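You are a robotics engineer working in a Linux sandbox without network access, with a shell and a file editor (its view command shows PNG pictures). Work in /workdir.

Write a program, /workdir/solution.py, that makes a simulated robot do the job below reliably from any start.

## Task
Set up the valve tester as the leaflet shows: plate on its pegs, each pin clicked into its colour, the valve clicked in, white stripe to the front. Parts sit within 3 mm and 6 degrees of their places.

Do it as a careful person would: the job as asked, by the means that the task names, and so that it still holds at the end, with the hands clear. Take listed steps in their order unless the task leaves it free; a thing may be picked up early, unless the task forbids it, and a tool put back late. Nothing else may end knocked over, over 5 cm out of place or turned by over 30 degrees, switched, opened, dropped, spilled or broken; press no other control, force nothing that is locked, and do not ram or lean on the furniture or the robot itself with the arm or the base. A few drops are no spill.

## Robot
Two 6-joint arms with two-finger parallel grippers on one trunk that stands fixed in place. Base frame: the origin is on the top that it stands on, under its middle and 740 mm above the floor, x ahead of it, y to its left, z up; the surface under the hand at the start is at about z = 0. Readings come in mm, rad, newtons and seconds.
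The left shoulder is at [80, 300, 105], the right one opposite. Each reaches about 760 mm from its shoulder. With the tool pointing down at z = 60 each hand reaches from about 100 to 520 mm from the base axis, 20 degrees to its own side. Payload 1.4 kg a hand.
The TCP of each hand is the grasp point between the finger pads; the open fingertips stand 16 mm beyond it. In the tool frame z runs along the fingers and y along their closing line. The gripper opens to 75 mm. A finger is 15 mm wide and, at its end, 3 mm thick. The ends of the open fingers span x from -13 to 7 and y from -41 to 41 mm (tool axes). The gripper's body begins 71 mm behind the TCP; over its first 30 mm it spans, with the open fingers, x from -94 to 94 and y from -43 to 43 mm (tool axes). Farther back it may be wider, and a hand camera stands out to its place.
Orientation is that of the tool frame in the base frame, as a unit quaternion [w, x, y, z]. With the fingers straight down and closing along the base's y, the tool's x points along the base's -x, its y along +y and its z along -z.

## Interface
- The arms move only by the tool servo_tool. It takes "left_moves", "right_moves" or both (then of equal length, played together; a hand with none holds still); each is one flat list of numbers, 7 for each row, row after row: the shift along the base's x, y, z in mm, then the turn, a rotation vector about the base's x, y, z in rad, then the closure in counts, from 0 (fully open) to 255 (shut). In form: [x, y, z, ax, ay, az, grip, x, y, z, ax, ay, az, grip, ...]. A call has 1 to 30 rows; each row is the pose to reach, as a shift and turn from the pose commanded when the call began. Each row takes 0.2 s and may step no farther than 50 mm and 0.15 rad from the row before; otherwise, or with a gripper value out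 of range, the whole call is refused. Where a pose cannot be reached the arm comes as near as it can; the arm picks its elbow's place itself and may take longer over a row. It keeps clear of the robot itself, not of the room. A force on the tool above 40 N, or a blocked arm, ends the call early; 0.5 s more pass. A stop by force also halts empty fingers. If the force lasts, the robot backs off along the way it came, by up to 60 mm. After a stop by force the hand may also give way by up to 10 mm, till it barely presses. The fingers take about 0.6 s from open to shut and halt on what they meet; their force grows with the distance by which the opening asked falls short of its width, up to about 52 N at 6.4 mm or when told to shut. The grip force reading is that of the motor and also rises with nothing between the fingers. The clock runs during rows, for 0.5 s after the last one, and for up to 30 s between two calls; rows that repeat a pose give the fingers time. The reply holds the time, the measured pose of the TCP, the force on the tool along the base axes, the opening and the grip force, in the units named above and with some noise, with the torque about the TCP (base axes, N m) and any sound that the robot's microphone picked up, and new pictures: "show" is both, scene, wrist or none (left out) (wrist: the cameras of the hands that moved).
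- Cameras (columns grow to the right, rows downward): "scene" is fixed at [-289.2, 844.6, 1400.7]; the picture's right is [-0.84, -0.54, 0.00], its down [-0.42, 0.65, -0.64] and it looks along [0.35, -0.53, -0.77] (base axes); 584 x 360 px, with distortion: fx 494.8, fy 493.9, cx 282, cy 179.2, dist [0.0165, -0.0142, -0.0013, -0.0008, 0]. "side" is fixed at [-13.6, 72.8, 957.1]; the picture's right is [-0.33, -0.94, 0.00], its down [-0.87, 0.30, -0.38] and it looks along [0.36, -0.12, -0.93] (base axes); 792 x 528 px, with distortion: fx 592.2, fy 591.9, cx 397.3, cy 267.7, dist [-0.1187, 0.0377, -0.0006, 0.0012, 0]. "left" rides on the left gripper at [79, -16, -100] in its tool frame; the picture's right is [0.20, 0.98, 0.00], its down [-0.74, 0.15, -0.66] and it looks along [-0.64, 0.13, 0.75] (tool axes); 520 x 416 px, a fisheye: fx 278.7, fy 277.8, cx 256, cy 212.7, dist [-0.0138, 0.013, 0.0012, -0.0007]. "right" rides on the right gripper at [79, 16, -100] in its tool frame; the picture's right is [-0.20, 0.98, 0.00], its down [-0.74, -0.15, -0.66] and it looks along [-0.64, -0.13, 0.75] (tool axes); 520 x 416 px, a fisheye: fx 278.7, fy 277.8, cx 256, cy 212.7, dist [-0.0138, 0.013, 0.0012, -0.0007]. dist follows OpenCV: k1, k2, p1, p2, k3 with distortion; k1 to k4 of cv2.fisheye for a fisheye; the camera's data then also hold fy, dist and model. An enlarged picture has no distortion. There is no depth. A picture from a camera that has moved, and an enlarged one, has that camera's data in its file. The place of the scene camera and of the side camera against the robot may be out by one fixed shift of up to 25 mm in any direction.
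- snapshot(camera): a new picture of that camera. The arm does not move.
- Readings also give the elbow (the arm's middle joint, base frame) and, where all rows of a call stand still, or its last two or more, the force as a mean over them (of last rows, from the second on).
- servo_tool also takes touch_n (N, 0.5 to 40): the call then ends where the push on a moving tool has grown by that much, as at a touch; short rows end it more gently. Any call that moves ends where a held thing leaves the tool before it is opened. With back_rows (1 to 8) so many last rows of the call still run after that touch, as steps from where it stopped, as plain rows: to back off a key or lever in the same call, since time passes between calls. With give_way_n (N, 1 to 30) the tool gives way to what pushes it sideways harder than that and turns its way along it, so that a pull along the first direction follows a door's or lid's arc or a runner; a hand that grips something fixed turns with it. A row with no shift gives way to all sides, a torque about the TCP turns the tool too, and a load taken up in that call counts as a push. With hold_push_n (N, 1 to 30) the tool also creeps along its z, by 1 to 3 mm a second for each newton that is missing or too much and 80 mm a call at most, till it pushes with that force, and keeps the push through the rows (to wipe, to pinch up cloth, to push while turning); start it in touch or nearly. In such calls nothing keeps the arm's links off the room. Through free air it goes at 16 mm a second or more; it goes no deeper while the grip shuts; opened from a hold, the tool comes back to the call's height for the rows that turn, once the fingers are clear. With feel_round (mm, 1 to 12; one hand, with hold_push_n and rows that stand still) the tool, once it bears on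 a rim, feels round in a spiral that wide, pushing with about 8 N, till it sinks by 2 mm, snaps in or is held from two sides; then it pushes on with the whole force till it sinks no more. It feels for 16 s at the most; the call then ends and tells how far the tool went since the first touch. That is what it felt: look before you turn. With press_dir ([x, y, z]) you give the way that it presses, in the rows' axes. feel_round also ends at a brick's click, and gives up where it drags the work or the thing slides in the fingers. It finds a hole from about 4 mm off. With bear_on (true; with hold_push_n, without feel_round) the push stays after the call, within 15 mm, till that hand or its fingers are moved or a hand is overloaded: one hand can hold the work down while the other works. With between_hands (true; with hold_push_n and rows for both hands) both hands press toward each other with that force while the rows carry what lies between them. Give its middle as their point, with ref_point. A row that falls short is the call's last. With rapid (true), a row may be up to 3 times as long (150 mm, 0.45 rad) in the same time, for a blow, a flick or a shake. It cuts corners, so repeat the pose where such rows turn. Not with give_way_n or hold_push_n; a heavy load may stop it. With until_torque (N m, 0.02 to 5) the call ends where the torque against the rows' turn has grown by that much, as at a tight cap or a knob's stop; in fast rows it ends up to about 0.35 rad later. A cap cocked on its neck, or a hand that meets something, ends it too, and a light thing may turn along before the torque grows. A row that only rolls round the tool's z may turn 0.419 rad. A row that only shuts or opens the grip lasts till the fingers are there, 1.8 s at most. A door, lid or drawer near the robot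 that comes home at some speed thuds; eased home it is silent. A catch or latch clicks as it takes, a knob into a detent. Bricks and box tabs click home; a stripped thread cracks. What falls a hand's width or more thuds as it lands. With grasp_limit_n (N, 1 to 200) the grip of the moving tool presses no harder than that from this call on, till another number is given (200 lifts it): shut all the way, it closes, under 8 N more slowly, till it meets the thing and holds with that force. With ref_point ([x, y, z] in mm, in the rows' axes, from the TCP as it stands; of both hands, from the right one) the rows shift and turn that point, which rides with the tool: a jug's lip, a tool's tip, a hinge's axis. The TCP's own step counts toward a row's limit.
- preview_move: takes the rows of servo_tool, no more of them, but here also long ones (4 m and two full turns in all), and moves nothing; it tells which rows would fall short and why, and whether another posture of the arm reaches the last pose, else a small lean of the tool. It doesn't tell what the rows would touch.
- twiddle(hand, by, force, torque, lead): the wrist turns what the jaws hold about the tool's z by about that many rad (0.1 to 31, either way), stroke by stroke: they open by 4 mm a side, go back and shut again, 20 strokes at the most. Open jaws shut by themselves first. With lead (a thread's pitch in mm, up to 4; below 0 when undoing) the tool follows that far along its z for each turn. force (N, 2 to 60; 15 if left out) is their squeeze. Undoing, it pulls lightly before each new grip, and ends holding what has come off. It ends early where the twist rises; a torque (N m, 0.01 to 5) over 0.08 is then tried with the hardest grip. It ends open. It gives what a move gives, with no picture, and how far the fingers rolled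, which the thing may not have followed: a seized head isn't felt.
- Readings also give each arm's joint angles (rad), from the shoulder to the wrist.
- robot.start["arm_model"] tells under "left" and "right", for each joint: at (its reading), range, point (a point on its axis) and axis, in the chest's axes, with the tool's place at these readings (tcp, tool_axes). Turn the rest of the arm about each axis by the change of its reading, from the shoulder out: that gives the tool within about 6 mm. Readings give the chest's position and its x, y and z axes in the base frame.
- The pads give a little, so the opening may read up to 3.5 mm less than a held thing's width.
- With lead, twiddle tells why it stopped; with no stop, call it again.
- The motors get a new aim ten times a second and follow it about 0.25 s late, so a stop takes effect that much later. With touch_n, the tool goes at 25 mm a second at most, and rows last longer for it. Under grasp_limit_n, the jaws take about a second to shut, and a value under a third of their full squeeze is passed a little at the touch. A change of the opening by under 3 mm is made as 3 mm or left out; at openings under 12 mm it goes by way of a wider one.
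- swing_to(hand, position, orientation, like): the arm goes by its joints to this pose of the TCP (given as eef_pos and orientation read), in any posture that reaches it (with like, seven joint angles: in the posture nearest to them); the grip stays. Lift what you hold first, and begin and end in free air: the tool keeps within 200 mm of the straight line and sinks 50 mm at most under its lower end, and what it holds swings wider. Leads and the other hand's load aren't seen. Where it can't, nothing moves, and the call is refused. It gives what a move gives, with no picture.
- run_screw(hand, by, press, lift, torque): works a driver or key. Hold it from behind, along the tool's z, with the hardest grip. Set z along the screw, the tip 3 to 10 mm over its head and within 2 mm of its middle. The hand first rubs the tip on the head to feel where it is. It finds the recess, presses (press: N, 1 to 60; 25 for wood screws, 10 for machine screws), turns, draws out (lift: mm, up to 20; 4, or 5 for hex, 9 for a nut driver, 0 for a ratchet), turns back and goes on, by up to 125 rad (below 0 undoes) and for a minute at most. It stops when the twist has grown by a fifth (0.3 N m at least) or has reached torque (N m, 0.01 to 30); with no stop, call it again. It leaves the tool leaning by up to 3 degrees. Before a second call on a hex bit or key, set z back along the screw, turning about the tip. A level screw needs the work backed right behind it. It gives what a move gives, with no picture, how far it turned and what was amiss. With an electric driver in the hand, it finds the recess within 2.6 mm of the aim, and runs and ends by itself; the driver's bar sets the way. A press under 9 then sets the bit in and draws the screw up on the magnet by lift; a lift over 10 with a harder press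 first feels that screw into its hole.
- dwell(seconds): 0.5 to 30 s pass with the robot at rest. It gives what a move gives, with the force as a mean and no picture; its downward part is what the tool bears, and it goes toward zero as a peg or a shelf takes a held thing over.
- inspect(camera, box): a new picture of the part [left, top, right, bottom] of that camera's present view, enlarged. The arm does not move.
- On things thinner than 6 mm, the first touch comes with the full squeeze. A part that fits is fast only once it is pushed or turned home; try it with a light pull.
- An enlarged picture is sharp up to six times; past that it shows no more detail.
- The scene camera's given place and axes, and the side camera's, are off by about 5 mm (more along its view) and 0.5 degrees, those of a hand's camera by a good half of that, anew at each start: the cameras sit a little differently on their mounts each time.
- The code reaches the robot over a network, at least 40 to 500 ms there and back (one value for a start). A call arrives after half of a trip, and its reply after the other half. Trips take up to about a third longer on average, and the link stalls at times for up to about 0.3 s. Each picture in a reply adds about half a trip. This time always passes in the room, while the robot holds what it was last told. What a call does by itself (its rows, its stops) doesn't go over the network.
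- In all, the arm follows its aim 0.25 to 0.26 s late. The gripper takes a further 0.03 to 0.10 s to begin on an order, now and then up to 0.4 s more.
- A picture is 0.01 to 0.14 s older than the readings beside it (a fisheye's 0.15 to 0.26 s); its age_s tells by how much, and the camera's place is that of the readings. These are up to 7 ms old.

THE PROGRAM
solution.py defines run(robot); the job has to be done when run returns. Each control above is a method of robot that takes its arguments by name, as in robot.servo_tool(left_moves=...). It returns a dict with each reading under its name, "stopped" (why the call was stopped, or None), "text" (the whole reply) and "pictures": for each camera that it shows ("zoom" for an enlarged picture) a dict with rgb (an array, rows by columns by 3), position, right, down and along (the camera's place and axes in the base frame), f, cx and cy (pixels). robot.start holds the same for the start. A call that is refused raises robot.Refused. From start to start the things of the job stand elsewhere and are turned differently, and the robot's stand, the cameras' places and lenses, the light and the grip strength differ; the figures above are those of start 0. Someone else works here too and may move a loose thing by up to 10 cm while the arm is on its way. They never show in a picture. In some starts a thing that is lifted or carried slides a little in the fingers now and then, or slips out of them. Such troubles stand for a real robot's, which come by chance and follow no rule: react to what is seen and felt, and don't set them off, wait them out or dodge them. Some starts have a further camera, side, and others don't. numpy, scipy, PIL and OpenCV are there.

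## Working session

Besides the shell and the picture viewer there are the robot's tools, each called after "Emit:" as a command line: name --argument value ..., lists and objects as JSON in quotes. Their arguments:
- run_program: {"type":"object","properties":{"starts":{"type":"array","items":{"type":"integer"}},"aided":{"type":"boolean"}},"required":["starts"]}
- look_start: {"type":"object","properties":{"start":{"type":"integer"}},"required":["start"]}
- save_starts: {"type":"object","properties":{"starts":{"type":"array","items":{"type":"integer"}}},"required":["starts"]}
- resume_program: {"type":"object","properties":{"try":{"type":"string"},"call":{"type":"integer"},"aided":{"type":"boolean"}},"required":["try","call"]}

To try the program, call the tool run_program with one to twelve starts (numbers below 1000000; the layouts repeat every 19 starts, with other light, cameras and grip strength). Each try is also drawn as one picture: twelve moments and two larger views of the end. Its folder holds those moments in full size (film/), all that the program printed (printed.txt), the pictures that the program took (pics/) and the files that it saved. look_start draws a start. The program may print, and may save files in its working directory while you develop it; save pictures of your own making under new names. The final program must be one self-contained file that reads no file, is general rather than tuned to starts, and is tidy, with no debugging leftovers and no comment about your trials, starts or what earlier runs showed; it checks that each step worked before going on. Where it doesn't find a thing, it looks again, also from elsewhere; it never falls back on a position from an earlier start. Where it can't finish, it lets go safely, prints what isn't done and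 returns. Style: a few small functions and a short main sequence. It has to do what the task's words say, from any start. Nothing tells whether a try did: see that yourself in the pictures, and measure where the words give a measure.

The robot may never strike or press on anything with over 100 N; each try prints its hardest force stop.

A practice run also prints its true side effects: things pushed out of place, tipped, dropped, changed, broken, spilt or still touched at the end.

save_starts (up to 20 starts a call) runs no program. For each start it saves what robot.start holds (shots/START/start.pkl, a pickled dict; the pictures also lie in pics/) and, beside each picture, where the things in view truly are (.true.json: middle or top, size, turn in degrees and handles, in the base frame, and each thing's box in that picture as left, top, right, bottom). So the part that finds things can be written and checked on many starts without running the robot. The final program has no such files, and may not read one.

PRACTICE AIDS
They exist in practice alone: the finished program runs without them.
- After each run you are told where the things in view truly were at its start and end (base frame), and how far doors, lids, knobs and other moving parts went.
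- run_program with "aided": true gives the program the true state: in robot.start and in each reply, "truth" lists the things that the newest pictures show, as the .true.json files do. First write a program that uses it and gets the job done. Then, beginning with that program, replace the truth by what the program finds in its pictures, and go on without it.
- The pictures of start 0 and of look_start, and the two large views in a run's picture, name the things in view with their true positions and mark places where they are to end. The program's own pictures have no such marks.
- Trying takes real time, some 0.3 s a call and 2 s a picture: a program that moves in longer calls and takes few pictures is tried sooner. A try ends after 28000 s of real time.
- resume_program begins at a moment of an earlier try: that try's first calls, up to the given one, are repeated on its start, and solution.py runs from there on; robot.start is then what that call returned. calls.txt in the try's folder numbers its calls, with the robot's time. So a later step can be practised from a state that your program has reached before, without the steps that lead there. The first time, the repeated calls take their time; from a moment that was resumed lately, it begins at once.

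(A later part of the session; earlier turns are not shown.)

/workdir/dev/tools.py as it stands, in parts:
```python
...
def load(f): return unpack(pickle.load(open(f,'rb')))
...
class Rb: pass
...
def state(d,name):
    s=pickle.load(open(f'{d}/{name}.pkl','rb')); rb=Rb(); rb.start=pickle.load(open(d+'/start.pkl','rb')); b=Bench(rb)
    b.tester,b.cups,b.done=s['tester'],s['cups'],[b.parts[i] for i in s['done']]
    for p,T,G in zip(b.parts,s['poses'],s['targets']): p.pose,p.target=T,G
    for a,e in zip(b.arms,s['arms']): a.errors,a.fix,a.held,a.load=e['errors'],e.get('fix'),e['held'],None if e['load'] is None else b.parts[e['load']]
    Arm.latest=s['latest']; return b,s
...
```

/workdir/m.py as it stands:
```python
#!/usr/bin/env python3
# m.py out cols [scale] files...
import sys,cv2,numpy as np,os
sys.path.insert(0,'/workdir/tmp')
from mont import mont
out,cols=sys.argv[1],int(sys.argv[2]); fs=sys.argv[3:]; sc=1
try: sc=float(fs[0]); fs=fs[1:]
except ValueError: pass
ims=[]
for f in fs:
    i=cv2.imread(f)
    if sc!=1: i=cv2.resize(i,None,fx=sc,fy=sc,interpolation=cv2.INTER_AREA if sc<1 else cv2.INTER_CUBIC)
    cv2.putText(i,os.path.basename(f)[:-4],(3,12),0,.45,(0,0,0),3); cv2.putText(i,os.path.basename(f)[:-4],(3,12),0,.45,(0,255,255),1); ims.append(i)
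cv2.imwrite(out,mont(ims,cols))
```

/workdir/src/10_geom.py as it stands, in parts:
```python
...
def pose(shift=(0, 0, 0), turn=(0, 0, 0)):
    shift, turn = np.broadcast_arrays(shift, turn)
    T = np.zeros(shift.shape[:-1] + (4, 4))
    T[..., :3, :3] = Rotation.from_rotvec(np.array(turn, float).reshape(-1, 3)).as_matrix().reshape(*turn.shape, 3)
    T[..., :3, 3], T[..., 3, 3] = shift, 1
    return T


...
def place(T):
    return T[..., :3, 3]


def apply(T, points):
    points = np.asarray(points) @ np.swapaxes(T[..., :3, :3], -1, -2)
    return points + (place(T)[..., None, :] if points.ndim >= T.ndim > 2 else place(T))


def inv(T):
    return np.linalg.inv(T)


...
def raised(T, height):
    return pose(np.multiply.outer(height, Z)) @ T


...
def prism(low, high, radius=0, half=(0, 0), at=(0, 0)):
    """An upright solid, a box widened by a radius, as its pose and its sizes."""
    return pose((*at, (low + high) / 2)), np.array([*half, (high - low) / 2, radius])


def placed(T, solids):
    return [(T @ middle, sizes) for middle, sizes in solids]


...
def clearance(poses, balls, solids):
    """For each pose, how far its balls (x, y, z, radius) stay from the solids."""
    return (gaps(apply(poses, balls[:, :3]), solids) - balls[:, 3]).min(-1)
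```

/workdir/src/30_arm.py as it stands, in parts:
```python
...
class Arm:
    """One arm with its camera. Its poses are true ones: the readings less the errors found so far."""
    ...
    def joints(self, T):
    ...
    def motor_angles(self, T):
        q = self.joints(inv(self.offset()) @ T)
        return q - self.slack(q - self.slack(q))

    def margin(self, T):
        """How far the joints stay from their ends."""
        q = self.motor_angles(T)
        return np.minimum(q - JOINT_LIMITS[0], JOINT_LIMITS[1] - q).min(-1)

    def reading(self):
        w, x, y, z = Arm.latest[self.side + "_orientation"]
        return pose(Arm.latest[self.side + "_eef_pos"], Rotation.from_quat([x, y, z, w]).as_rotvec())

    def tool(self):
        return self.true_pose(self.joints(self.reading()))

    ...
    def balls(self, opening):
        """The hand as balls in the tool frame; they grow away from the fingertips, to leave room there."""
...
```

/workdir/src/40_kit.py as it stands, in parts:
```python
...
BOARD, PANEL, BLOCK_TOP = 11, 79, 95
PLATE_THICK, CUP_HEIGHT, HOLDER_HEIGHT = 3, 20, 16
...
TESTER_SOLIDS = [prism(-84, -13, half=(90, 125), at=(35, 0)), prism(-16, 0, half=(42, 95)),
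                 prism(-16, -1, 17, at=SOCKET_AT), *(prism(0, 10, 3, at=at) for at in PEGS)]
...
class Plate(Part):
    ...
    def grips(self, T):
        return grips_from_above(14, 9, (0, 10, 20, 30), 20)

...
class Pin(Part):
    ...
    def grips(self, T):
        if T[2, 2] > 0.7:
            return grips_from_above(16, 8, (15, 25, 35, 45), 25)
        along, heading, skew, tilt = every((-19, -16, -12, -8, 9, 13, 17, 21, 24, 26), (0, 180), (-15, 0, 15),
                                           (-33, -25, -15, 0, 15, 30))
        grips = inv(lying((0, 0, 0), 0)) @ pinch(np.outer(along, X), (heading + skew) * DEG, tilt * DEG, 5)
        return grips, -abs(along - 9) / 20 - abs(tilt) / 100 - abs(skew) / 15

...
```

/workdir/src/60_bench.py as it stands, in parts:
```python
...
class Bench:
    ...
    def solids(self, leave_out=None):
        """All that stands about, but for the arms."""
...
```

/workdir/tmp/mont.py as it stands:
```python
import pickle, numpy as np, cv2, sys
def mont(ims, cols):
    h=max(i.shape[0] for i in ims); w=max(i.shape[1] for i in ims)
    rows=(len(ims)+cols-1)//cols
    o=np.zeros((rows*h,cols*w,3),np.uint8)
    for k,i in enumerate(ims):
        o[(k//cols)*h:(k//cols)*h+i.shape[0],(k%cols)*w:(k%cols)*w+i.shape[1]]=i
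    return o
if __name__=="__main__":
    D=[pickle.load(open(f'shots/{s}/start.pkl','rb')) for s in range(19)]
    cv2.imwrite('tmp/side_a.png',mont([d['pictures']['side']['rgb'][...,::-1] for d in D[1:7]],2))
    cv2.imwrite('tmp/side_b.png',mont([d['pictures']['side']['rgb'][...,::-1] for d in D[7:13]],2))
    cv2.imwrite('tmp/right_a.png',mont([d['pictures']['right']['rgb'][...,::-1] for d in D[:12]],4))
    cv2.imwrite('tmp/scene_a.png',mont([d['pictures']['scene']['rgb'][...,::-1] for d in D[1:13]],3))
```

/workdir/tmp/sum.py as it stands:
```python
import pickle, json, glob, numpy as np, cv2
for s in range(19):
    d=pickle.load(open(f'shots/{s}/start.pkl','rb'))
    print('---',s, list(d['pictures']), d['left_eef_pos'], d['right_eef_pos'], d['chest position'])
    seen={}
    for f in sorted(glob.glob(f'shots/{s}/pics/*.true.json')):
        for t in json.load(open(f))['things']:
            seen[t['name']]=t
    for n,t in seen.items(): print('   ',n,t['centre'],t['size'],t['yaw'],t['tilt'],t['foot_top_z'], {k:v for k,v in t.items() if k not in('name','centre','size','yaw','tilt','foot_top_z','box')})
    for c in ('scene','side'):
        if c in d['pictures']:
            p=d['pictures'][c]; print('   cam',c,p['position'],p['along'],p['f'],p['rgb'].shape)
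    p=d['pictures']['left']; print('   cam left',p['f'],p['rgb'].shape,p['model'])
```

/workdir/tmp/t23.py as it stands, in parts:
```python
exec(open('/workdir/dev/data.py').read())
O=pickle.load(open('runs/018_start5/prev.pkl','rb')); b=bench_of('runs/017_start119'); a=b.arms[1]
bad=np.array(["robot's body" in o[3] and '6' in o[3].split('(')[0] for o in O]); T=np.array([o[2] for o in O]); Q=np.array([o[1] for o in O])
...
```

```bash
cd /workdir && cat dev/tools.py dev/sum.py dev/e10.py dev/fake.py dev/data.py; ls runs | tail -30; ls runs/019_start134 | grep -v '^[vo][0-9]' | head -50
```

```text
import glob,pickle,sys,os
sys.path.insert(0,'/workdir/tmp')
from mont import mont
exec(''.join(open(f).read() for f in sorted(glob.glob('/workdir/src/*.py'))))
np.set_printoptions(precision=2, suppress=True, linewidth=170)
def unpack(d):
    v=View.__new__(View); v.__dict__.update(d); v.rgb=v.rgb.astype(np.float32); return v
def load(f): return unpack(pickle.load(open(f,'rb')))
def ortho(v,T,x0,x1,y0,y1,s,step=10,gain=1):
    u,w=np.meshgrid(np.arange(x0,x1,1/s),np.arange(y0,y1,1/s))
    im=np.nan_to_num(v.sample(apply(T,np.stack([u,w,0*u],-1)))[0])
    im=np.clip(im*gain,0,255).astype(np.uint8)[...,::-1].copy(); o=im.copy()
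    for x in range(int(np.ceil(x0/step))*step,int(x1),step):
        cv2.line(o,(int((x-x0)*s),0),(int((x-x0)*s),9999),(255,255,255),1); cv2.putText(im,str(x),(int((x-x0)*s)+1,10),0,.35,(0,255,255))
    for y in range(int(np.ceil(y0/step))*step,int(y1),step):
        cv2.line(o,(0,int((y-y0)*s)),(9999,int((y-y0)*s)),(255,255,255),1); cv2.putText(im,str(y),(0,int((y-y0)*s)-2),0,.35,(0,255,255))
    return cv2.addWeighted(im,.7,o,.3,0)
def plane(o,a,b):
    T=np.eye(4); T[:3,0]=a; T[:3,1]=b; T[:3,2]=np.cross(a,b); T[:3,3]=o; return T
def runs(pat): return sorted(glob.glob('/workdir/runs/'+pat), key=lambda s:(s.split('/')[-1][:3], int(s.split('start')[-1])))
class Rb: pass
def cal(d):
    c=pickle.load(open(d+'/cal.pkl','rb')); rb=Rb(); rb.start=pickle.load(open(d+'/start.pkl','rb'))
    arms={s:Arm(rb,s) for s in ('left','right')}
    for a,e in zip(arms.values(),c['errors']): a.errors=e
    tr={t['name']:t for t in rb.start['truth']}
    return arms,c,tr
def reload(d,name,arms):
    v=load(f'{d}/{name}.pkl'); a=arms[v.side]; v.tool=a.true_pose(a.joints(v.reading)); v.camera=v.tool@a.mount(); return v
def overlay(v,items,crop=None,gain=1,size=None):
    im=np.clip(np.nan_to_num(v.rgb)*gain,0,255).astype(np.uint8)[...,::-1].copy(); k=1; o=np.zeros(2)
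    if crop is not None:
        c=v.project(np.array(crop[0],float)); r=crop[1]*v.f/np.linalg.norm(v.camera[:3,3]-crop[0]); size=size or 520; k=size/2/r; o=c-r
        im=cv2.warpAffine(im,np.array([[k,0,-o[0]*k],[0,k,-o[1]*k]]),(size,size),flags=cv2.INTER_CUBIC)
    for j,(shape,T) in enumerate(items):
        eye=apply(inv(T),v.camera[:3,3])
        for corners,_ in shape:
            p,out=outline(corners,eye)
            for u in (v.project(apply(T,p))-o)*k: cv2.circle(im,(int(u[0]*16),int(u[1]*16)),16,[(255,0,255),(0,255,0),(255,255,0)][j%3],-1,cv2.LINE_AA,4)
    return im
def true_pose(T,tr,name):
    tc=np.array(tr['card valve tester']['centre']); t=tr[name]
    return T@pose(np.array(t['centre'])-(tc[0]-35,tc[1],BLOCK_TOP),Z*(t['yaw']+90)*DEG)
def tune(build,params,cases,steps,rounds=3):
    """cases: [views,T,spread]; coordinate search on the fit score"""
    params=dict(params)
    def total(p,upd=False):
        s=0
        for c in cases:
            T,sc=fit(build(p,*c[3:]),c[0],c[1],c[2],1.5); s+=sc
            if upd: c[1]=T
        return s/len(cases)
    for r in range(rounds):
        total(params,True)
        for k,st in steps.items():
            ds=np.array([-2,-1,0,1,2])*st/1.6**r
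            sc=np.array([total({**params,k:params[k]+d}) for d in ds]); w=np.exp((sc-sc.max())/(.25*np.ptp(sc)+1e-9)); params[k]=round(float(params[k]+w@ds/w.sum()),2)
        print(params,round(total(params),3),flush=True)
    return params

def state(d,name):
    s=pickle.load(open(f'{d}/{name}.pkl','rb')); rb=Rb(); rb.start=pickle.load(open(d+'/start.pkl','rb')); b=Bench(rb)
    b.tester,b.cups,b.done=s['tester'],s['cups'],[b.parts[i] for i in s['done']]
    for p,T,G in zip(b.parts,s['poses'],s['targets']): p.pose,p.target=T,G
    for a,e in zip(b.arms,s['arms']): a.errors,a.fix,a.held,a.load=e['errors'],e.get('fix'),e['held'],None if e['load'] is None else b.parts[e['load']]
    Arm.latest=s['latest']; return b,s
def view(d,n):
    v=View.__new__(View); v.__dict__.update(pickle.load(open(f'{d}/v{n:03}.pkl','rb'))); v.rgb=cv2.imdecode(v.rgb,1).astype(np.float32); v.painted={}; return v
def fits(d):
    f=open(d+'/fits.pkl','rb'); out=[]
    while True:
        try: out.append(pickle.load(f))
        except EOFError: return out
import sys,glob,re
for d in sorted(glob.glob('/workdir/runs/'+sys.argv[1]+'*'),key=lambda s:int(s.split('start')[-1])):
    n=int(d.split('start')[-1]); s=f'{n}(L{n%19}):'
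    try: L=open(d+'/out.txt').read().split('\n')
    except FileNotFoundError: print(s,'none'); continue
    for l in L:
        c=re.match(r'\s*\[(\d+)',l); c=c.group(1) if c else ''
        if '=====' in l: s+=' |'+l.split('===== ')[1][:3]
        elif '-- lay_down' in l: s+=' lay'
        elif 'TROUBLE' in l: s+=f' !{c}:'+l.split('TROUBLE ')[1].replace('the ','')[:42]
        elif 'GAVE UP' in l or 'CRASH' in l: s+=' '+l.split('] ')[1][:7]
        elif 'heard' in l and 'snap' not in l: s+=f' <{c}:'+l.split("'heard': ")[1][:-1]+'>'
        elif 'inserted' in l: s+=' ok'
        elif 'blocked at' in l and float(l.split()[-1].strip('[]') or l.split()[-2])>4.5: s+=' b'
        elif 'end;' in l: s+=' '+l.replace('end; pictures','pics')
    print(s)
import pickle
def run(robot):
    b = Bench(robot); rng = np.random.default_rng(0); out = []
    for a in b.arms:
        a.line(raised(a.tool(), 25)); b.go(a, a.park)
    a = b.arms[1]; q0 = a.joints(a.reading()); n = 0
    while n < 700:
        T = hand_pose((rng.uniform(170, 420), rng.uniform(-420, 60), rng.uniform(20, 200)), rng.uniform(-3.14, 3.14), rng.uniform(-0.7, 1.6))
        q = a.joints(T)
        if np.minimum(q - JOINT_LIMITS[0], JOINT_LIMITS[1] - q).min() < 0.04 or length(change(a.forward(q), T)) > 0.1 or (q[1] > -0.2 and q[2] < 2.3 and rng.random() < 0.85): continue
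        n += 1
        rows = change(a.reading(), a.forward(np.linspace(q0, q, 7)[1:]))
        try: r = robot.preview_move(right_moves=[float(v) for s in rows for v in (*s, 0)])['text']
        except robot.Refused as e: r = 'REFUSED ' + str(e)
        out.append((q0, q, T, r))
    pickle.dump(out, open('prev.pkl', 'wb'))
# dry run of the planner on the true layouts
exec(open('/workdir/dev/tools.py').read())
import time
def make(tx,ty):
    rb=Rb(); rb.start=pickle.load(open('/workdir/shots/0/start.pkl','rb')); b=Bench(rb)
    for a in b.arms:
        a.at=a.park; a.tool=lambda a=a: a.at; a.follow=lambda path,a=a: setattr(a,'at',path[-1]); a.width=lambda a=a: 12 if a.load else 75
    b.tester=pose((tx-37,ty,BLOCK_TOP))
    cups=dict(green=(-70,-180),red=(-70,-230),black=(-70,-280),yellow=(-20,-205),blue=(-20,-255))
    b.cups=[np.array((tx+x,ty+y,31.)) for x,y in cups.values()]
    for p in b.parts[1:6]: x,y=cups[p.name.split()[0]]; p.pose=pose((tx+x,ty+y,31))
    b.parts[0].pose=pose((tx-5,ty+262,11),Z*np.random.rand()*6.3); b.parts[6].pose=pose((tx+60,ty-225,27),Z*25*DEG)
    return b
def desc(a,t): return f'[t{np.degrees(np.arccos(-t[2,2]))*np.sign(-t[2,0]):.0f} h{np.degrees(heading_of(-t[:,0] if abs(t[2,0])<.9 else t[:,2])):.0f} m{a.margin(t):.2f}]'
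def lie(b,p,rng):
    cup=place(p.pose)
    while True:
        T=lying(cup*(1,1,0)+17*Z,rng.random()*6.28)@pose((0,rng.choice((-1,1))*(14+rng.exponential(2)),-rng.uniform(-10,26)))
        if clearance(T,p.balls,b.solids(p))>-.5: p.pose=T; return
def solve(b,p,show=True):
    s=p.name[:4]; n=0; t0=time.time()
    try:
        for k in range(4):
            a,g,rest=plan(b,p); w=b.other(a); b.park(w); b.go(a,raised(p.pose@g,LIFT+8)); g=inv(seated(inv(g))); a.load,a.held=p,inv(g)
            s+=f' {a.side[0]}{desc(a,p.pose@g)}'; n+=1
            if rest is None:
                goals,e=homing(b,a,p,g[None]); p.target=goals[e.argmax()]; low,high=raised(p.target@g,np.array([0,p.depth+24]))
                b.watch(w,place(p.target),p.elevation,220+p.size,[place(low@a.mount())],p,placed(low,HAND_SPACE)+placed(high,HAND_SPACE)); b.go(a,high)
                v=place(w.at@w.mount())-place(p.target); u=place(low@a.mount())-place(p.target); cr=abs(np.sin(heading_of(v)-heading_of(u)))
                vis=in_sight(place(w.at@w.mount()),place(p.target)+2*Z,b.solids(p))
                s+=f'->{desc(a,low)} watch d{length(v):.0f} e{np.degrees(np.arcsin(v[2]/length(v))):.0f} x{cr:.2f}{"" if vis else " HIDDEN"}'; p.pose=p.target; a.load=None
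                if cr<.7 or not vis: n+=5
                break
            b.go(a,raised(rest@g,LIFT)); a.load=None
            s+=f' al{apply(g,(0,0,11))[2]:.0f} rest{apply(inv(b.tester),place(rest))[:2].round()}'; p.pose=rest
        else: s+=' LOOP'; n=9
    except Trouble as e: s+=f' FAIL {e}'; n=9
    if n>=9: pickle.dump(dict(tester=b.tester,cups=b.cups,poses=[q.pose for q in b.parts],k=b.parts.index(p)),open(f'/workdir/tmp/fail_{int(b.tester[0,3])}_{int(b.tester[1,3])}_{p.name[:3]}.pkl','wb'))
    if n>=9: p.pose=b.tester@p.goal
    for a in b.arms: a.load=None
    b.done.append(p)
    if show or n>2: print(place(b.tester)[:2],s,f'{time.time()-t0:.0f}s',flush=True)
    return n
if __name__=='__main__':
    rng=np.random.default_rng(int(sys.argv[2])); N=[]
    for ty in (-75,-25,25,75):
        b=make(int(sys.argv[1]),ty)
        for i in rng.choice(5,3,replace=False): lie(b,b.parts[1+i],rng)
        N.append([solve(b,p,False) for p in b.parts])
    print(N)
exec(open('/workdir/dev/tools.py').read())
import re,json,time
CUPS=dict(green=(-32,-180),red=(-32,-230),black=(-32,-280),yellow=(18,-205),blue=(18,-255))
def bench_of(d):
    c=pickle.load(open(d+'/cal.pkl','rb')); rb=Rb(); rb.start=pickle.load(open(d+'/start.pkl','rb')); b=Bench(rb); b.tester=c['T']
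    for a,e in zip(b.arms,c['errors']): a.errors=e
    return b
def truth_of(d):
    n=int(d.split('start')[-1])%19; f=sorted(glob.glob(f'/workdir/shots/{n}/**/*scene*.true.json',recursive=True))[0]
    t=json.load(open(f)); t=t if isinstance(t,list) else t.get('things',t)
    return {x['name']:x for x in t}
def surveys(d):
    """(region, first view number, index of the part at work)"""
    out=[]; k=-1; last=None
    for l in open(d+'/out.txt'):
        if '=====' in l: k+=1
        m=re.search(r'seen .* v(\d+) ',l)
        if m: last=int(m[1])
        m=re.search(r'survey \((-?\d+), (-?\d+)\)',l)
        if m:
            if last: out.append(((int(m[1]),int(m[2])),last,k))
            last=None
        if '] plan ' in l:
            if last: out.append(('study',last,k))
            last=None
    return out
011_start5
011_start8
012_start5
012_start8
013_start5
013_start8
014_start5
014_start8
015_start101
015_start102
015_start104
015_start105
015_start106
015_start95
015_start96
015_start97
015_start98
015_start99
016_start104
017_start114
017_start117
017_start119
018_start5
019_start134
019_start137
019_start140
019_start142
019_start143
019_start144
019_start145
cal.pkl
calls.txt
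film
film.png
fits.pkl
out.txt
pics
plan116.pkl
plan134.pkl
plan152.pkl
plan173.pkl
plan191.pkl
plan238.pkl
plan298.pkl
plan368.pkl
plan415.pkl
plan446.pkl
plan48.pkl
plan526.pkl
plan533.pkl
plan540.pkl
plan547.pkl
plan555.pkl
plan562.pkl
plan608.pkl
plan62.pkl
printed.txt
solution.py
start.pkl
trouble125.pkl
trouble143.pkl
trouble164.pkl
trouble182.pkl
trouble362.pkl
trouble526.pkl
trouble533.pkl
trouble54.pkl
trouble540.pkl
trouble547.pkl
trouble555.pkl
```

View /workdir/start0/pics/000_side.png

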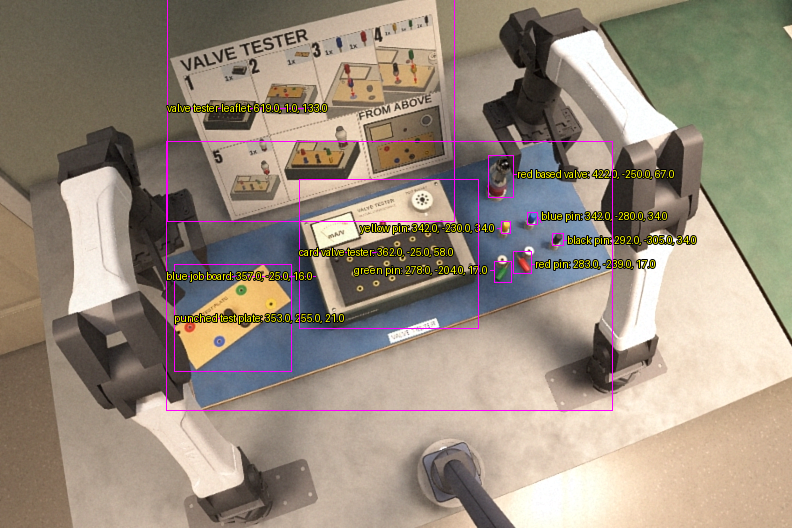

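```bash
cd /workdir && export OMP_NUM_THREADS=1 && python3 dev/sum.py 019 | cut -c1-900; sed -n '/===== green/,/===== black/p' runs/019_start134/out.txt | cut -c1-200 | head -40; cat > tmp/u1.py <<'E'
exec(open('/workdir/dev/tools.py').read())
d='runs/019_start134'; b,s=state(d,'trouble526'); p=b.parts[4]
print(p.name, apply(inv(b.tester),place(p.pose)), p.pose[:3,2], [apply(inv(b.tester),c).round() for c in b.cups])
for q in b.parts: print(q.name, None if q.pose is None else place(q.pose))
for a in b.arms:
    g,l=p.grips(p.pose); T=p.pose@g
    print(a.side,'margin ok',(a.margin(T)>.07).sum(), 'of',len(T))
    for name,sol in (('all',b.solids(p)+placed(p.pose,p.solids)),('tester',placed(b.tester,TESTER_SOLIDS)),('cups',[prism(0, BOARD + CUP_HEIGHT, 8, at=cup[:2]) for cup in b.cups])):
        c=np.min([clearance(raised(T,h),a.balls(21),sol) for h in (0,8,18,30)],0); c[a.margin(T)<.07]=-99
        print(name,np.sort(c)[::-1][:10])
E
python3 tmp/u1.py
```

```text
134(L1): |pla !54:plate is not where it was ok |blu !125:blue pin is not where it was !143:blue pin is not where it was !164:blue pin is not where it was !182:blue pin is not where it was lay ok |red b !362:red pin does not sit in its place <384:'pop'> ok |yel lay ok |gre !526:no grip reaches green pin !533:no grip reaches green pin !540:no grip reaches green pin !547:no grip reaches green pin !555:no grip reaches green pin GAVE UP |bla ok |val ok [654 1165s] pics 165 cpu 210
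137(L4): |pla ok |blu ok |red b ok |yel ok |gre ok |bla ok |val ok [383 664s] pics 102 cpu 106
140(L7): |pla ok |blu ok |red ok |yel lay b b b !353:yellow pin does not find its way in ok |gre ok |bla ok |val ok [515 929s] pics 140 cpu 128
142(L9): |pla ok |blu ok |red ok |yel ok |gre lay !254:right hand cannot reach down ok |bla ok |val ok [408 743s] pics 107 cpu 118
143(L10): |pla !53:plate is not where it was ok |blu b !119:something blocks right hand lay b !216:right arm stopped: stopped in row 4 (right b b b b !284:blue pin does not find its way in lay !348:right arm stopped: stopped in row 2 (right ok |red lay ok |yel ok |gre ok |bla ok |val ok [685 1249s] pics 170 cpu 179
144(L11): |pla ok |blu ok |red ok |yel ok |gre !222:green pin is not where it was !244:green pin cannot reach its place in this g !245:right arm stopped: stopped in row 5 (right lay !248:right arm stopped: stopped in row 4 (right !271:right arm stopped: stopped in row 4 (right GAVE UP |bla lay b b b b !470:black pin does not find its way in b !518:right arm stopped: stopped in row 4 (right b b b !676:black pin does not find its way in lay !732:right arm stopped: stopped in row 3 (right !748:no grip reaches black pin GAVE UP |val !768:left camera does not make out place of val !773:left camera does not make out place of val !778:left camera does not make out place of val lay !811:left camera does not make out place of val !816:left camera does not make out place of val GAVE UP lay [832 1590s] pics 218 cpu 189
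145(L12): |pla ok |blu b ok |red ok |yel ok |gre ok |bla b !323:something blocks right hand lay !364:right hand cannot reach down !378:right hand cannot reach down !396:right hand cannot reach down !414:right hand cannot reach down GAVE UP |val ok [463 949s] pics 119 cpu 128
[520 908s] ===== green pin
   [523 916s] r n3 [0. 0. 0.]  pos [ 248.1 -118.7  143. ] F [-1.2 -1.8 -1.3] w 75.1  
[526 922s]   STUDY green pin v128 0.84 [ 272.  -136.2   17.6] z-axis [-51. -86.  -0.] hd -120
[526 922s] TROUBLE no grip reaches the green pin
[526 922s] -- back_off
[533 940s]   STUDY green pin v130 0.79 [ 270.4 -135.4   17.3] z-axis [-50. -87.   0.] hd -120
[533 940s]   seen black pin v130 0.49 [ 275.3 -156.2   29.4] z-axis [  0.  -0. 100.] hd 0
[533 940s] TROUBLE no grip reaches the green pin
[533 940s] -- back_off
[540 961s]   STUDY green pin v132 0.82 [ 271.7 -137.8   16.8] z-axis [-52. -86.   0.] hd -121
[540 961s]   seen black pin v132 0.46 [ 277.6 -159.1   30. ] z-axis [ -0.  -0. 100.] hd -0
[540 961s] TROUBLE no grip reaches the green pin
[540 961s] -- back_off
[547 980s]   STUDY green pin v134 0.84 [ 270.4 -135.6   16.5] z-axis [-50. -86.   0.] hd -120
[547 980s] TROUBLE no grip reaches the green pin
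[547 980s] -- back_off
[555 1004s]   STUDY green pin v136 0.80 [ 272.  -135.8   16.3] z-axis [-51. -86.   0.] hd -121
[555 1004s] TROUBLE no grip reaches the green pin
[555 1004s] GAVE UP green pin
[555 1004s] -- back_off
[558 1013s] ===== black pin
green pin [ -36.38 -158.99  -77.39] [-0.51 -0.86 -0.  ] [array([ -31., -283.,  -65.]), array([  17., -258.,  -63.]), array([ -30., -231.,  -64.]), array([ -31., -182.,  -62.]), array([  19., -206.,  -63.])]
plate [311.4   21.88  94.99]
blue pin [286.31  61.69  99.25]
red pin [338.3   85.75  96.59]
yellow pin [284.43 -40.8   97.44]
green pin [ 272.03 -136.16   17.61]
black pin [ 275.44 -259.86   30.25]
valve [ 404.07 -204.22   27.38]
left margin ok 126 of 360
all [ 0.04 -0.51 -1.55 -3.12 -4.07 -4.36 -5.52 -5.73 -5.95 -6.  ]
tester [3.86 2.09 2.09 2.09 2.09 2.09 2.09 2.09 2.09 2.09]
cups [22.62 22.43 22.   21.87 19.7  19.53 19.5  19.44 19.14 19.02]
right margin ok 172 of 360
all [-2.75 -3.53 -3.6  -3.6  -3.6  -3.92 -4.38 -4.42 -4.71 -4.84]
tester [47.73 45.9  43.17 25.93 24.61 22.85 22.78 21.73 21.12 19.98]
cups [25.08 25.06 24.93 22.51 22.1  22.08 22.   21.95 21.92 21.87]
```

```bash
cd /workdir && grep -h -E "between the fingers|thud|left the tool|leaves" runs/01[5-9]*/out.txt | cut -c1-220 | head -20; echo; grep -c . runs/019*/printed.txt; cat runs/019_start144/printed.txt | cut -c1-300 | tail -22; echo; for s in 140 143; do grep -E "fit measure|off|blocked|TROUBLE|=====|plan |-- " runs/019_start$s/out.txt | sed -n '/===== yellow/,/===== green/p' | cut -c1-170 | head -90; break; done
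```

```text
   [504 1026s] r n8 [-0.6 -0.4 38.1]  pos [ 355.8 -112.2  222.5] F [-2.9 -2.3 -3.7] w 55.0  {'heard': 'thud'}
   [620 896s] r n3 [0. 0. 0.]  pos [355.7 152.  241.4] F [ 0.4  0.4 -2.3] w 22.1  {'heard': 'thud, thud, thud', 'stops so far': 1}
   [271 575s] r n5 [ 0.1 -0.  36.1]  pos [ 265.9 -281.7   94.7] F [-0.6  0.5 -0.4] w 0.0 stopped in row 4 (right hand): the held thing left the tool; the commanded pose is now the measured one {'stopped in row 4 (right h
[271 575s] TROUBLE the right arm stopped: stopped in row 4 (right hand): the held thing left the tool; the commanded pose is now the measured one
   [732 1358s] r n8 [-0.3 -0.5  3.6]  pos [280.3 -86.1 167.1] F [-2.2 -2.3 -0.5] w 0.0 stopped in row 3 (right hand): the held thing left the tool; the commanded pose is now the measured one {'stopped in row 3 (right han
[732 1358s] TROUBLE the right arm stopped: stopped in row 3 (right hand): the held thing left the tool; the commanded pose is now the measured one

runs/019_start134/printed.txt:11
runs/019_start137/printed.txt:0
runs/019_start140/printed.txt:1
runs/019_start142/printed.txt:1
runs/019_start143/printed.txt:5
runs/019_start144/printed.txt:15
runs/019_start145/printed.txt:5
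Setback: the green pin is not where it was.
Setback: the green pin cannot reach its place in this grip.
Setback: the right arm stopped: stopped in row 5 (right hand): the force on the tool passed its limit at 40 N (the readings are from after the stop); the commanded pose is now the measured one.
Setback: the right arm stopped: stopped in row 4 (right hand): the force on the tool passed its limit at 40 N (the readings are from after the stop); the commanded pose is now the measured one.
Setback: the right arm stopped: stopped in row 4 (right hand): the held thing left the tool; the commanded pose is now the measured one.
Setback: the black pin does not find its way in.
Setback: the right arm stopped: stopped in row 4 (right hand): the arm was blocked; the commanded pose is now the measured one.
Setback: the black pin does not find its way in.
Setback: the right arm stopped: stopped in row 3 (right hand): the held thing left the tool; the commanded pose is now the measured one.
Setback: no grip reaches the black pin.
Setback: the left camera does not make out the place of the valve.
Setback: the left camera does not make out the place of the valve.
Setback: the left camera does not make out the place of the valve.
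Setback: the left camera does not make out the place of the valve.
Setback: the left camera does not make out the place of the valve.

[175 346s] ===== yellow pin
[182 364s] plan yellow pin 3.7s right tool z [ -6.  50. -87.] x [ 11. -86. -50.] grip [-11.9   0.    2.2] rest [ 193.4 -153.9   17. ]
[182 364s] -- pick
[195 392s] -- lay_down
[206 409s]      blocked at [-1.2  1.2  2.8]
[206 409s] -- let_go
[213 425s] plan yellow pin 0.5s right tool z [ 30. -30. -91.] x [ 64. -65.  42.] grip [-12.    0.   18.6] rest None
[213 425s] -- pick
[228 454s] -- insert
[236 471s]   fit measure ['l63 0.90 [0.1 0.5 0.2]', 'r64 0.81 [-2.8  7.1  6.8]'] 0.74 moved [-1.9 -0.7 -0.9 -0.2  1.2 -0. ]
[236 471s]   fit measure better 0.76 moved [-2.  -0.9 -1.1  0.3  0.9 -0.1]
[236 471s]      off [-1.9 -8.  21.3  0.1  1.1 -0. ]
[236 471s] -- line_up
[238 471s]   fit measure ['l65 0.89 [ 0.2 -0.5 -0.2]', 'r66 0.80 [0.3 1.2 0. ]'] 0.75 moved [-0.3 -0.1 -0.1 -0.   0.1 -0. ]
[238 471s]      off [-2.  -9.1 21.1  0.1  1.3 -0.1]
[242 479s]   fit measure ['l67 0.85 [-0.1  0.7  0.4]', 'r68 0.74 [-0.9  1.3 -0.1]'] 0.76 moved [-0.1 -0.2  0.1  0.4 -1.4 -0. ]
[242 479s]   fit measure better 0.79 moved [ 0.7 -0.   0.4  0.1 -0.1 -0.1]
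[242 479s]      off [ 1.  -0.3 22.  -0.1  0.1  0.3]
[250 491s]      blocked at [-1.8 -4.1  5.9]
[258 502s]   fit measure ['l69 0.72 [ 0.2 -0.4 -0.4]', 'r70 0.89 [ 0.2  0.9 -2.2]'] 0.77 moved [-0.3  0.2  0.3 -0.1  0.1  0. ]
[258 502s]      off [-1.9 -4.5 15.3 -2.   1.1  0.3]
[259 505s] -- line_up
[261 505s]   fit measure ['l71 0.89 [ 0.  -0.5 -0.2]', 'r72 0.78 [ 0.  -1.6  2.2]'] 0.77 moved [ 0.5  0.3 -0.4  0.  -0.3  0. ]
[261 505s]      off [-3.9 -6.1 17.6 -3.2  1.1  0.4]
[266 511s]   fit measure ['l73 0.85 [-0.2 -0.5 -0.4]', 'r74 0.82 [0.3 1.8 0.2]'] 0.78 moved [-0.9 -0.2  0.2 -0.1  0.3  0. ]
[266 511s]   fit measure better 0.79 moved [-1.  -0.1  0.2 -0.2  0.1  0. ]
[266 511s]      off [-1.8 -1.3 22.5  0.2  0.2  0.4]
[270 516s]   fit measure ['l75 0.89 [0.2 0.5 0.3]', 'r76 0.85 [-0.9  1.5 -0.2]'] 0.81 moved [-0.8 -0.2 -0.  -0.  -0.   0. ]
[270 516s]      off [ 0.6 -1.1 22.9  0.1 -0.4 -0.2]
[274 521s]   fit measure ['l77 0.89 [0.1 0.7 0.3]', 'r78 0.85 [0.2 2.2 0.2]'] 0.77 moved [-0.5  0.1 -0.1  0.2 -0.6  0. ]
[274 521s]      off [ 0.5 -2.1 21.9  0.3 -0.6 -0.1]
[278 526s]   fit measure ['l79 0.86 [-0.1  0.8  0.3]', 'r80 0.85 [-0.6  1.2  0.8]'] 0.80 moved [ 0.  -0.3 -0.2 -0.  -0.3 -0. ]
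[278 526s]      off [ 0.6 -1.2 22.1  0.2 -0.2 -0.1]
[282 531s]   fit measure ['l81 0.87 [ 0.  -0.5 -0.3]', 'r82 0.84 [0.3 1.5 0.4]'] 0.80 moved [-0.4  0.2 -0.2  0.1 -0.1  0. ]
[282 531s]   fit measure better 0.80 moved [-0.4  0.4 -0.1 -0.1 -0.2  0.1]
[282 531s]      off [-0.1 -0.6 22.2 -0.   0.   0.2]
[291 544s]      blocked at [-1.5 -6.9  4.5]
[299 555s]   fit measure ['l83 0.61 [ 0.2 -0.5 -0.1]', 'r84 0.87 [-0.8  0.9 -2.6]'] 0.73 moved [ 0.9 -0.1  0.1 -0.  -0.  -0. ]
[299 555s]      off [-0.7 -8.4 14.  -3.5  0.5  0.3]
[300 559s] -- line_up
[302 559s]   fit measure ['l85 0.89 [-0.3  0.6  0.4]', 'r86 0.82 [ 1.1 -1.   2.6]'] 0.75 moved [0.4 0.3 0.3 0.1 0.1 0. ]
[302 559s]   fit measure better 0.75 moved [ 0.5  0.3  0.4  0.   0.3 -0. ]
[302 559s]      off [-3.  -7.9 16.9 -3.6  1.7  0.3]
[307 565s]   fit measure ['l87 0.83 [-0.   0.6  0.2]', 'r88 0.88 [-0.8  0.8 -0.6]'] 0.76 moved [-0.3 -0.1 -0.1 -0.   0.3 -0. ]
[307 565s]      off [ 0.4 -1.2 21.9 -0.2  0.2 -0.2]
[311 570s]   fit measure ['l89 0.79 [0.1 0.7 0.4]', 'r90 0.87 [ 0.7 -0.4 -0.2]'] 0.75 moved [ 0.1  0.3 -0.2  0.2 -0.4  0. ]
[311 570s]   fit measure better 0.76 moved [ 0.1  0.3 -0.2  0.2 -0.4  0. ]
[311 570s]      off [ 0.6  0.9 21.9  0.3 -0.4 -0.1]
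[319 582s]      blocked at [-1.2 -4.2  5.1]
[327 592s]   fit measure ['l91 0.70 [ 0.  -0.5 -0.4]', 'r92 0.82 [-0.9  1.5 -1.5]'] 0.72 moved [-1.1 -0.5  0.1 -0.3  0.5 -0. ]
[327 592s]   fit measure better 0.73 moved [-0.3 -0.3  0.5 -0.5  1.7 -0.1]
[327 592s]      off [-1.2 -6.3 13.9 -2.8  2.8  0.3]
[328 596s] -- line_up
[330 596s]   fit measure ['l93 0.91 [0.1 0.7 0.4]', 'r94 0.78 [ 1.  -1.9  0.9]'] 0.73 moved [ 0.4 -0.3 -0.2  0.4 -1.5  0. ]
[330 596s]   fit measure better 0.73 moved [ 0.3 -0.4 -0.3  0.7 -1.9  0. ]
[330 596s]      off [-5.5 -3.8 17.  -2.2  0.5  0.9]
[336 604s]   fit measure ['l95 0.77 [-0.1 -0.6 -0.2]', 'r96 0.88 [-0.7  0.8  0.5]'] 0.76 moved [-0.4  0.3 -0.  -0.1  0.5  0.1]
[336 604s]      off [ 0.6 -0.9 20.9 -0.2  0.3 -0.1]
[344 616s]      blocked at [-1.  -5.7  5.2]
[352 626s]   fit measure ['l97 0.63 [0.2 0.6 0.5]', 'r98 0.87 [-0.4 -1.2 -2.1]'] 0.73 moved [ 1.3  0.3 -0.2 -0.  -0.3  0. ]
[352 626s]   fit measure better 0.73 moved [ 1.3  0.3 -0.1 -0.1 -0.2 -0. ]
[352 626s]      off [-1.  -5.  14.5 -2.7  0.2 -0.4]
[353 630s] TROUBLE the yellow pin does not find its way in
[353 630s] -- back_off
[357 646s] -- insert
[364 661s]   fit measure ['l100 0.97 [-0.1  0.3 -0.2]', 'r101 0.94 [-0.8  1.4 -1.3]'] 0.81 moved [-0.2  0.9 -0.3  0.6 -0.   0.1]
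[364 661s]   fit measure better 0.82 moved [-0.1  0.9 -0.3  0.5  0.   0. ]
[364 661s]      off [ 1.7  0.9 32.4  0.5  0.2 -0.1]
[364 661s] -- line_up
[367 665s]   fit measure ['l102 0.94 [ 0.2 -0.3 -0.2]', 'r103 0.93 [-0.9  0.9  0.4]'] 0.81 moved [-0.4 -0.   0.2  0.1  0.1  0.1]
[367 665s]   fit measure better 0.81 moved [-0.5 -0.3  0.1  0.5 -0.1  0.1]
[367 665s]      off [ 1.3 -1.9 20.2  0.4  0.2 -0.4]
[371 670s]   fit measure ['l104 0.96 [ 0.4 -0.6 -0.2]', 'r105 0.98 [ 0.8  0.3 -0.4]'] 0.81 moved [ 0.3  0.1 -0.5  0.3 -0.2 -0.1]
[371 670s]      off [ 0.3  0.6 22.9  0.3 -0.3 -0.2]
[381 686s] -- let_go
[385 690s] ===== green pin
```

```bash
cd /workdir && export OMP_NUM_THREADS=1 && cat > tmp/u2.py <<'E'
exec(open('/workdir/dev/tools.py').read())
import re,collections
S=pickle.load(open('runs/018_start5/prev.pkl','rb'))
c=collections.Counter(re.sub(r'-?\d+\.?\d*','N',s[3]) for s in S)
for k,v in c.most_common(12): print(v,k[:700]); print()
rb=Rb(); rb.start=pickle.load(open('shots/0/start.pkl','rb')); a=Arm(rb,'right'); 
bad=np.array(['every row' not in s[3] for s in S]); T=np.array([s[2] for s in S]); q=np.array([s[1] for s in S])
g=clearance(T,a.balls(21),[prism(0,150,0,at=a.base[:2])]); g2=clearance(T,a.balls(21),[prism(0,900,0)])
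for lo,hi in zip((-50,40,60,70,80,90,100,110,130),(40,60,70,80,90,100,110,130,999)):
    m=(g>=lo)&(g<hi); print(lo,hi,m.sum(),bad[m].sum(), 'trunk gap of bad',np.sort(g2[m&bad]).round()[:8] if lo>=90 else '')
for s in S[:60]:
    if 'every row' not in s[3]: print(s[3][:400])
E
python3 tmp/u2.py
```

```text
667 every row is in reach

17 right hand would fall short: row N (row N: the arm would meet the robot's body; short by N mm and N rad; no clear posture reaches the last pose from here; it does with the tool turned by [N, N, N] rad about the base axes)

8 right hand would fall short: row N, N (row N: the arm would meet the robot's body; short by N mm and N rad; no clear posture reaches the last pose from here; it does with the tool turned by [N, N, N] rad about the base axes)

4 right hand would fall short: row N (row N: joint N at its end (N is at the shoulder); short by N mm and N rad; another posture of the arm reaches the last pose)

2 right hand would fall short: row N, N (row N: the arm would meet the robot's body; short by N mm and N rad; no clear posture reaches the last pose from here)

1 right hand would fall short: row N, N, N (row N: the arm would meet the robot's body; short by N mm and N rad; another posture of the arm reaches the last pose)

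1 right hand would fall short: row N, N (row N: the arm would meet the robot's body; short by N mm and N rad; another posture of the arm reaches the last pose)

-50 40 18 13 trunk gap of bad 
40 60 18 8 trunk gap of bad 
60 70 20 3 trunk gap of bad 
70 80 19 2 trunk gap of bad 
80 90 28 1 trunk gap of bad 
90 100 25 2 trunk gap of bad [136. 161.]
100 110 37 0 trunk gap of bad []
110 130 83 1 trunk gap of bad [106.]
130 999 452 3 trunk gap of bad [ 24.  61. 136.]
right hand would fall short: row 4, 5, 6 (row 4: the arm would meet the robot's body; short by 14.0 mm and 0.07 rad; another posture of the arm reaches the last pose)
right hand would fall short: row 6 (row 6: the arm would meet the robot's body; short by 32.0 mm and 0.105 rad; no clear posture reaches the last pose from here; it does with the tool turned by [0.0, 0.244, 0.087] rad about the base axes)
```

```bash
cd /workdir && export OMP_NUM_THREADS=1 && sed -n '/===== blue/,/-- lay_down/p' runs/019_start143/out.txt | cut -c1-190 | head -40; echo; sed -n '/===== black/,/-- lay_down/p' runs/019_start145/out.txt | cut -c1-190 | head -40; sed -n 108,121p runs/019_start143/calls.txt | cut -c1-330
```

```text
[106 219s] ===== blue pin
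[111 235s]   STUDY blue pin v36 0.75 [ 271.9 -288.3   16.4] z-axis [  7. 100.  -0.] hd 86
[111 235s] plan blue pin 4.0s right tool z [  -0.   -0. -100.] x [  7. 100.  -0.] grip [-11.  -0. -12.] rest [ 267.6 -308.3   17. ]
[111 235s] -- pick
   [115 256s] r n3 [0. 0. 0.] {'grasp_limit_n': 200} pos [ 255.5 -296.2   69. ] F [-0.4 -0.8  3.2] w 20.5  
[119 263s]      blocked at [-15.5   9.1  10.5]
[119 263s] TROUBLE something blocks the right hand
[119 263s] -- back_off
   [124 277s] r n3 [0. 0. 0.]  pos [ 271.  -321.1  140.6] F [ 1.5 -1.2  1.7] w 74.9  
[127 283s]   STUDY blue pin v38 0.80 [ 270.6 -286.3   16.2] z-axis [  5. 100.   0.] hd 87
[127 283s] plan blue pin 4.3s right tool z [  2.  50. -87.] x [ -4. -87. -50.] grip [-11.9   0.  -22.8] rest [ 292.9 -333.1   17. ]
[127 283s] -- pick
   [131 306s] r n3 [0. 0. 0.] {'grasp_limit_n': 200} pos [ 274.4 -310.3   71.5] F [0.  0.1 1.7] w 20.5  
[134 308s]   fit pick [40] 0.52 moved [ 0.3  1.7  0.4 -0.  -0.   0.6]
[137 312s]   fit pick [41] 0.42 moved [-0.1  0.3  0.1 -0.   0.  -0.3]
   [140 316s] r n3 [0. 0. 0.]  pos [ 276.7 -307.7   29.7] F [ 1.  -1.7  3.4] w 2.3  
[141 318s] -- lay_down

[307 592s] ===== black pin
   [311 605s] r n3 [0. 0. 0.]  pos [ 205.6 -283.1  129. ] F [0.7 1.8 1. ] w 74.5  
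[314 610s]   STUDY black pin v91 0.56 [ 232.8 -267.8   15.9] z-axis [11. 99. -0.] hd 83
[314 610s] plan black pin 3.8s right tool z [  -0.   -0. -100.] x [-11. -99.   0.] grip [-11.   0.  26.] rest [ 224.8 -286.7   17. ]
[314 610s] -- pick
   [316 620s] r n3 [0. 0. 0.] {'grasp_limit_n': 200} pos [ 229.1 -243.7   69.4] F [-0.4  0.   2. ] w 21.5  
[319 624s]   fit pick [93] 0.71 moved [-0.8  0.2  0.2  0.  -0.   0.9]
[323 630s]      blocked at [ 1.3 -0.9  8.7]
[323 630s] TROUBLE something blocks the right hand
[323 630s] -- back_off
   [328 643s] r n3 [0. 0. 0.]  pos [ 204.6 -280.7  150.2] F [ 1.3 -1.2  2. ] w 74.5  
[331 649s]   STUDY black pin v94 0.53 [ 233.1 -268.2   15.9] z-axis [11. 99. -0.] hd 83
[331 649s] plan black pin 3.7s right tool z [   0.   -0. -100.] x [11. 99. -0.] grip [-11.  -0. -12.] rest [ 224.8 -286.7   17. ]
[331 649s] -- pick
   [334 667s] r n3 [0. 0. 0.] {'grasp_limit_n': 200} pos [ 224.3 -279.5   62.6] F [0.8 0.3 0.4] w 20.9  
[337 670s]   fit pick [96] 0.63 moved [ 0.6 -1.8  0.   0.   0.   0.1]
[340 674s]   fit pick [97] 0.63 moved [-0.4 -0.6  0.1 -0.  -0.  -0. ]
   [343 679s] r n3 [0. 0. 0.]  pos [ 225.8 -282.7   26.3] F [-0.2  0.5  4. ] w 2.6  
[344 681s] -- lay_down
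108 229.0 s servo_tool
109 229.2 s inspect
110 235.1 s servo_tool
111 235.2 s inspect
112 252.0 s servo_tool
113 252.9 s servo_tool
114 254.4 s servo_tool
115 256.1 s servo_tool
116 258.1 s servo_tool
117 260.0 s servo_tool
118 261.9 s servo_tool
119 263.2 s servo_tool
120 265.3 s servo_tool
121 266.4 s servo_tool
```

```bash
cd /workdir && export OMP_NUM_THREADS=1 && cat > tmp/u3.py <<'E'
exec(open('/workdir/dev/tools.py').read())
for d,n in (('runs/019_start143','trouble119'),('runs/019_start145','trouble323')):
    b,s=state(d,n); a=b.arms[1]
    print(s['latest']['text'][:900]); print('q',a.joints(a.reading()), s['latest']['right_joint angles'], 'tool',place(a.tool()), 'goal', place(s['go'][1]), 'q goal', a.motor_angles(s['go'][1]))
    print('tester',place(b.tester),'cups',[c.round() for c in b.cups]); print([ (p.name,place(p.pose).round()) for p in b.parts if p.pose is not None])
    print('clear',[round(float(clearance(a.tool(),a.balls(21),[x])),1) for x in b.solids()])
print(pickle.load(open(d+'/start.pkl','rb'))['arm_model']['right'])
E
python3 tmp/u3.py; ./m.py tmp/a.png 2 runs/019_start145/o091.jpg runs/019_start145/o093.jpg
```

```text
time: 263.2
left_eef_pos: [312.8, 291.9, 258.4]
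left_orientation: [0.281, -0.018, 0.959, -0.029]
left_ft_force: [1.7, 0.6, 0.8]
left_torque: [-0.04, -0.03, -0.06]
left_gripper_width: 34.6
left_gripper_force: 0.1
left_joint angles: [-0.009, -0.3, 0.0, 1.585, 1.286, 1.52, 0.045]
left_elbow: [1.9, 299.1, 357.0]
right_eef_pos: [262.3, -292.2, 66.0]
right_orientation: [-0.04, 0.73, 0.683, 0.017]
right_ft_force: [-13.2, 2.8, 17.5]
right_torque: [-0.01, 0.41, -0.13]
right_gripper_width: 21.4
right_gripper_force: 5.3
right_joint angles: [-0.237, -0.194, 0.0, 2.251, 1.131, 1.499, 1.398]
right_elbow: [30.0, -293.2, 363.8]
right joints allow a turn about the tool's z of: [0.524, -3.665]
chest position: [0.0, -0.0, 105.0]
chest axes: [[1.0, 0.0, 0.0002], [0.0, 1.0, -0.0002], [-0.0002, 0.0002, 1.0]]
q [-0.24 -0.19  2.25  1.13  0.07 -1.4 ] [-0.237, -0.194, 0.0, 2.251, 1.131, 1.499, 1.398] tool [ 255.61 -291.13   63.84] goal [ 271.1  -300.22   65.38] q goal [-0.24 -0.19  2.23  1.09  0.04 -1.41]
tester [270.25 -23.24  95.  ] cups [array([ 237., -206.,   30.]), array([ 288., -231.,   30.]), array([ 239., -308.,   30.]), array([ 238., -258.,   31.]), array([ 287., -282.,   31.])]
[('plate', array([270., -24.,  95.])), ('blue pin', array([ 272., -288.,   16.])), ('red pin', array([ 250., -242.,   17.])), ('yellow pin', array([ 288., -231.,   30.])), ('green pin', array([ 237., -206.,   30.])), ('black pin', array([ 239., -308.,   30.])), ('valve', array([ 365., -250.,   28.]))]
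clear [488.2, 100.9, 272.7, 95.0, 104.5, 122.2, 104.6, 261.5, 161.4, 72.2, 52.2, 17.8, 25.6, 20.1, 102.5, 171.4, 25.3, 28.8, 46.6, 50.1, 51.3, 58.2, 72.0, 78.2, 2.2, 21.3, 84.1, 56.7]
time: 630.1
left_eef_pos: [289.0, 301.1, 244.3]
left_orientation: [0.24, -0.016, 0.971, -0.005]
left_ft_force: [-0.3, -0.5, -1.5]
left_torque: [-0.02, -0.08, -0.07]
left_gripper_width: 74.5
left_gripper_force: 0.1
left_joint angles: [-0.014, -0.326, 0.0, 1.63, 1.353, 1.562, 0.023]
left_elbow: [-5.0, 299.1, 354.9]
right_eef_pos: [228.7, -246.0, 47.6]
right_orientation: [-0.021, -0.671, 0.741, -0.006]
right_ft_force: [-0.1, 0.6, 5.5]
right_torque: [-0.02, -0.19, -0.03]
right_gripper_width: 21.5
right_gripper_force: 0.0
right_joint angles: [0.531, -0.199, 0.0, 2.323, 1.056, 1.59, -0.941]
right_elbow: [32.1, -316.0, 363.9]
right joints allow a turn about the tool's z of: [3.316, -1.047]
chest position: [0.0, 0.2, 105.0]
chest axes: [[1.0, 0.0, 0.0], [0.0, 1.0, 0.0], [0.0, 0.0, 1.0]]
q [ 0.53 -0.2   2.32  1.05 -0.02  0.94] [0.531, -0.199, 0.0, 2.323, 1.056, 1.59, -0.941] tool [ 235.8  -242.73   47.8 ] goal [ 235.73 -242.01   64.88] q goal [ 0.53 -0.2   2.26  1.14 -0.01  0.93]
tester [285.19  22.33  95.  ] cups [array([ 299., -233.,   32.]), array([ 251., -159.,   33.]), array([ 252., -209.,   32.]), array([ 302., -185.,   33.]), array([ 249., -259.,   33.])]
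[('plate', array([285.,  22.,  94.])), ('blue pin', array([259.,  62.,  99.])), ('red pin', array([313.,  86.,  98.])), ('yellow pin', array([258., -42.,  98.])), ('green pin', array([310., -17.,  98.])), ('black pin', array([ 232., -268.,   16.])), ('valve', array([ 380., -205.,   28.]))]
clear [417.6, 86.0, 188.6, 44.9, 70.7, 116.5, 90.0, 253.3, 181.5, 40.9, 49.8, 17.0, 51.7, 1.5, 70.0, 159.7, 199.7, 203.8, 229.5, 233.6, 95.9, 100.2, 128.4, 132.6, 12.0, 24.9, 102.6, 71.4]
{'at': [0.00925, 0.45413, 0.0, 1.28299, 1.42681, 1.56207, 0.01082], 'range': [[-2.58309, 3.01942], [-1.53589, 2.05949], [0.0, 0.0], [0.03491, 3.05433], [-1.53589, 1.53589], [0.03491, 3.10669], [-2.05949, 2.05949]], 'point': [[60.0, -300.0, -40.9], [80.0, -299.8, 0.0], [80.0, -299.8, 0.0], [195.8, -298.7, 237.3], [447.3, -296.4, 255.9], [485.2, -296.1, 181.0], [444.9, -296.1, 146.6]], 'axis': [[0.0, 0.0, 1.0], [-0.0093, 1.0, 0.0], [0.0, 0.0, 0.0], [-0.0093, 1.0, 0.0], [-0.0093, 1.0, 0.0], [-0.9997, -0.0093, 0.0223], [-0.0223, 0.0086, -0.9997]], 'slides': [False, False, False, False, False, False, False], 'tcp': [398.0, -294.9, 16.7], 'tool_axes': [[-0.9998, 0.0016, 0.0224], [0.0018, 1.0, 0.0085], [-0.0223, 0.0086, -0.9997]]}
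```

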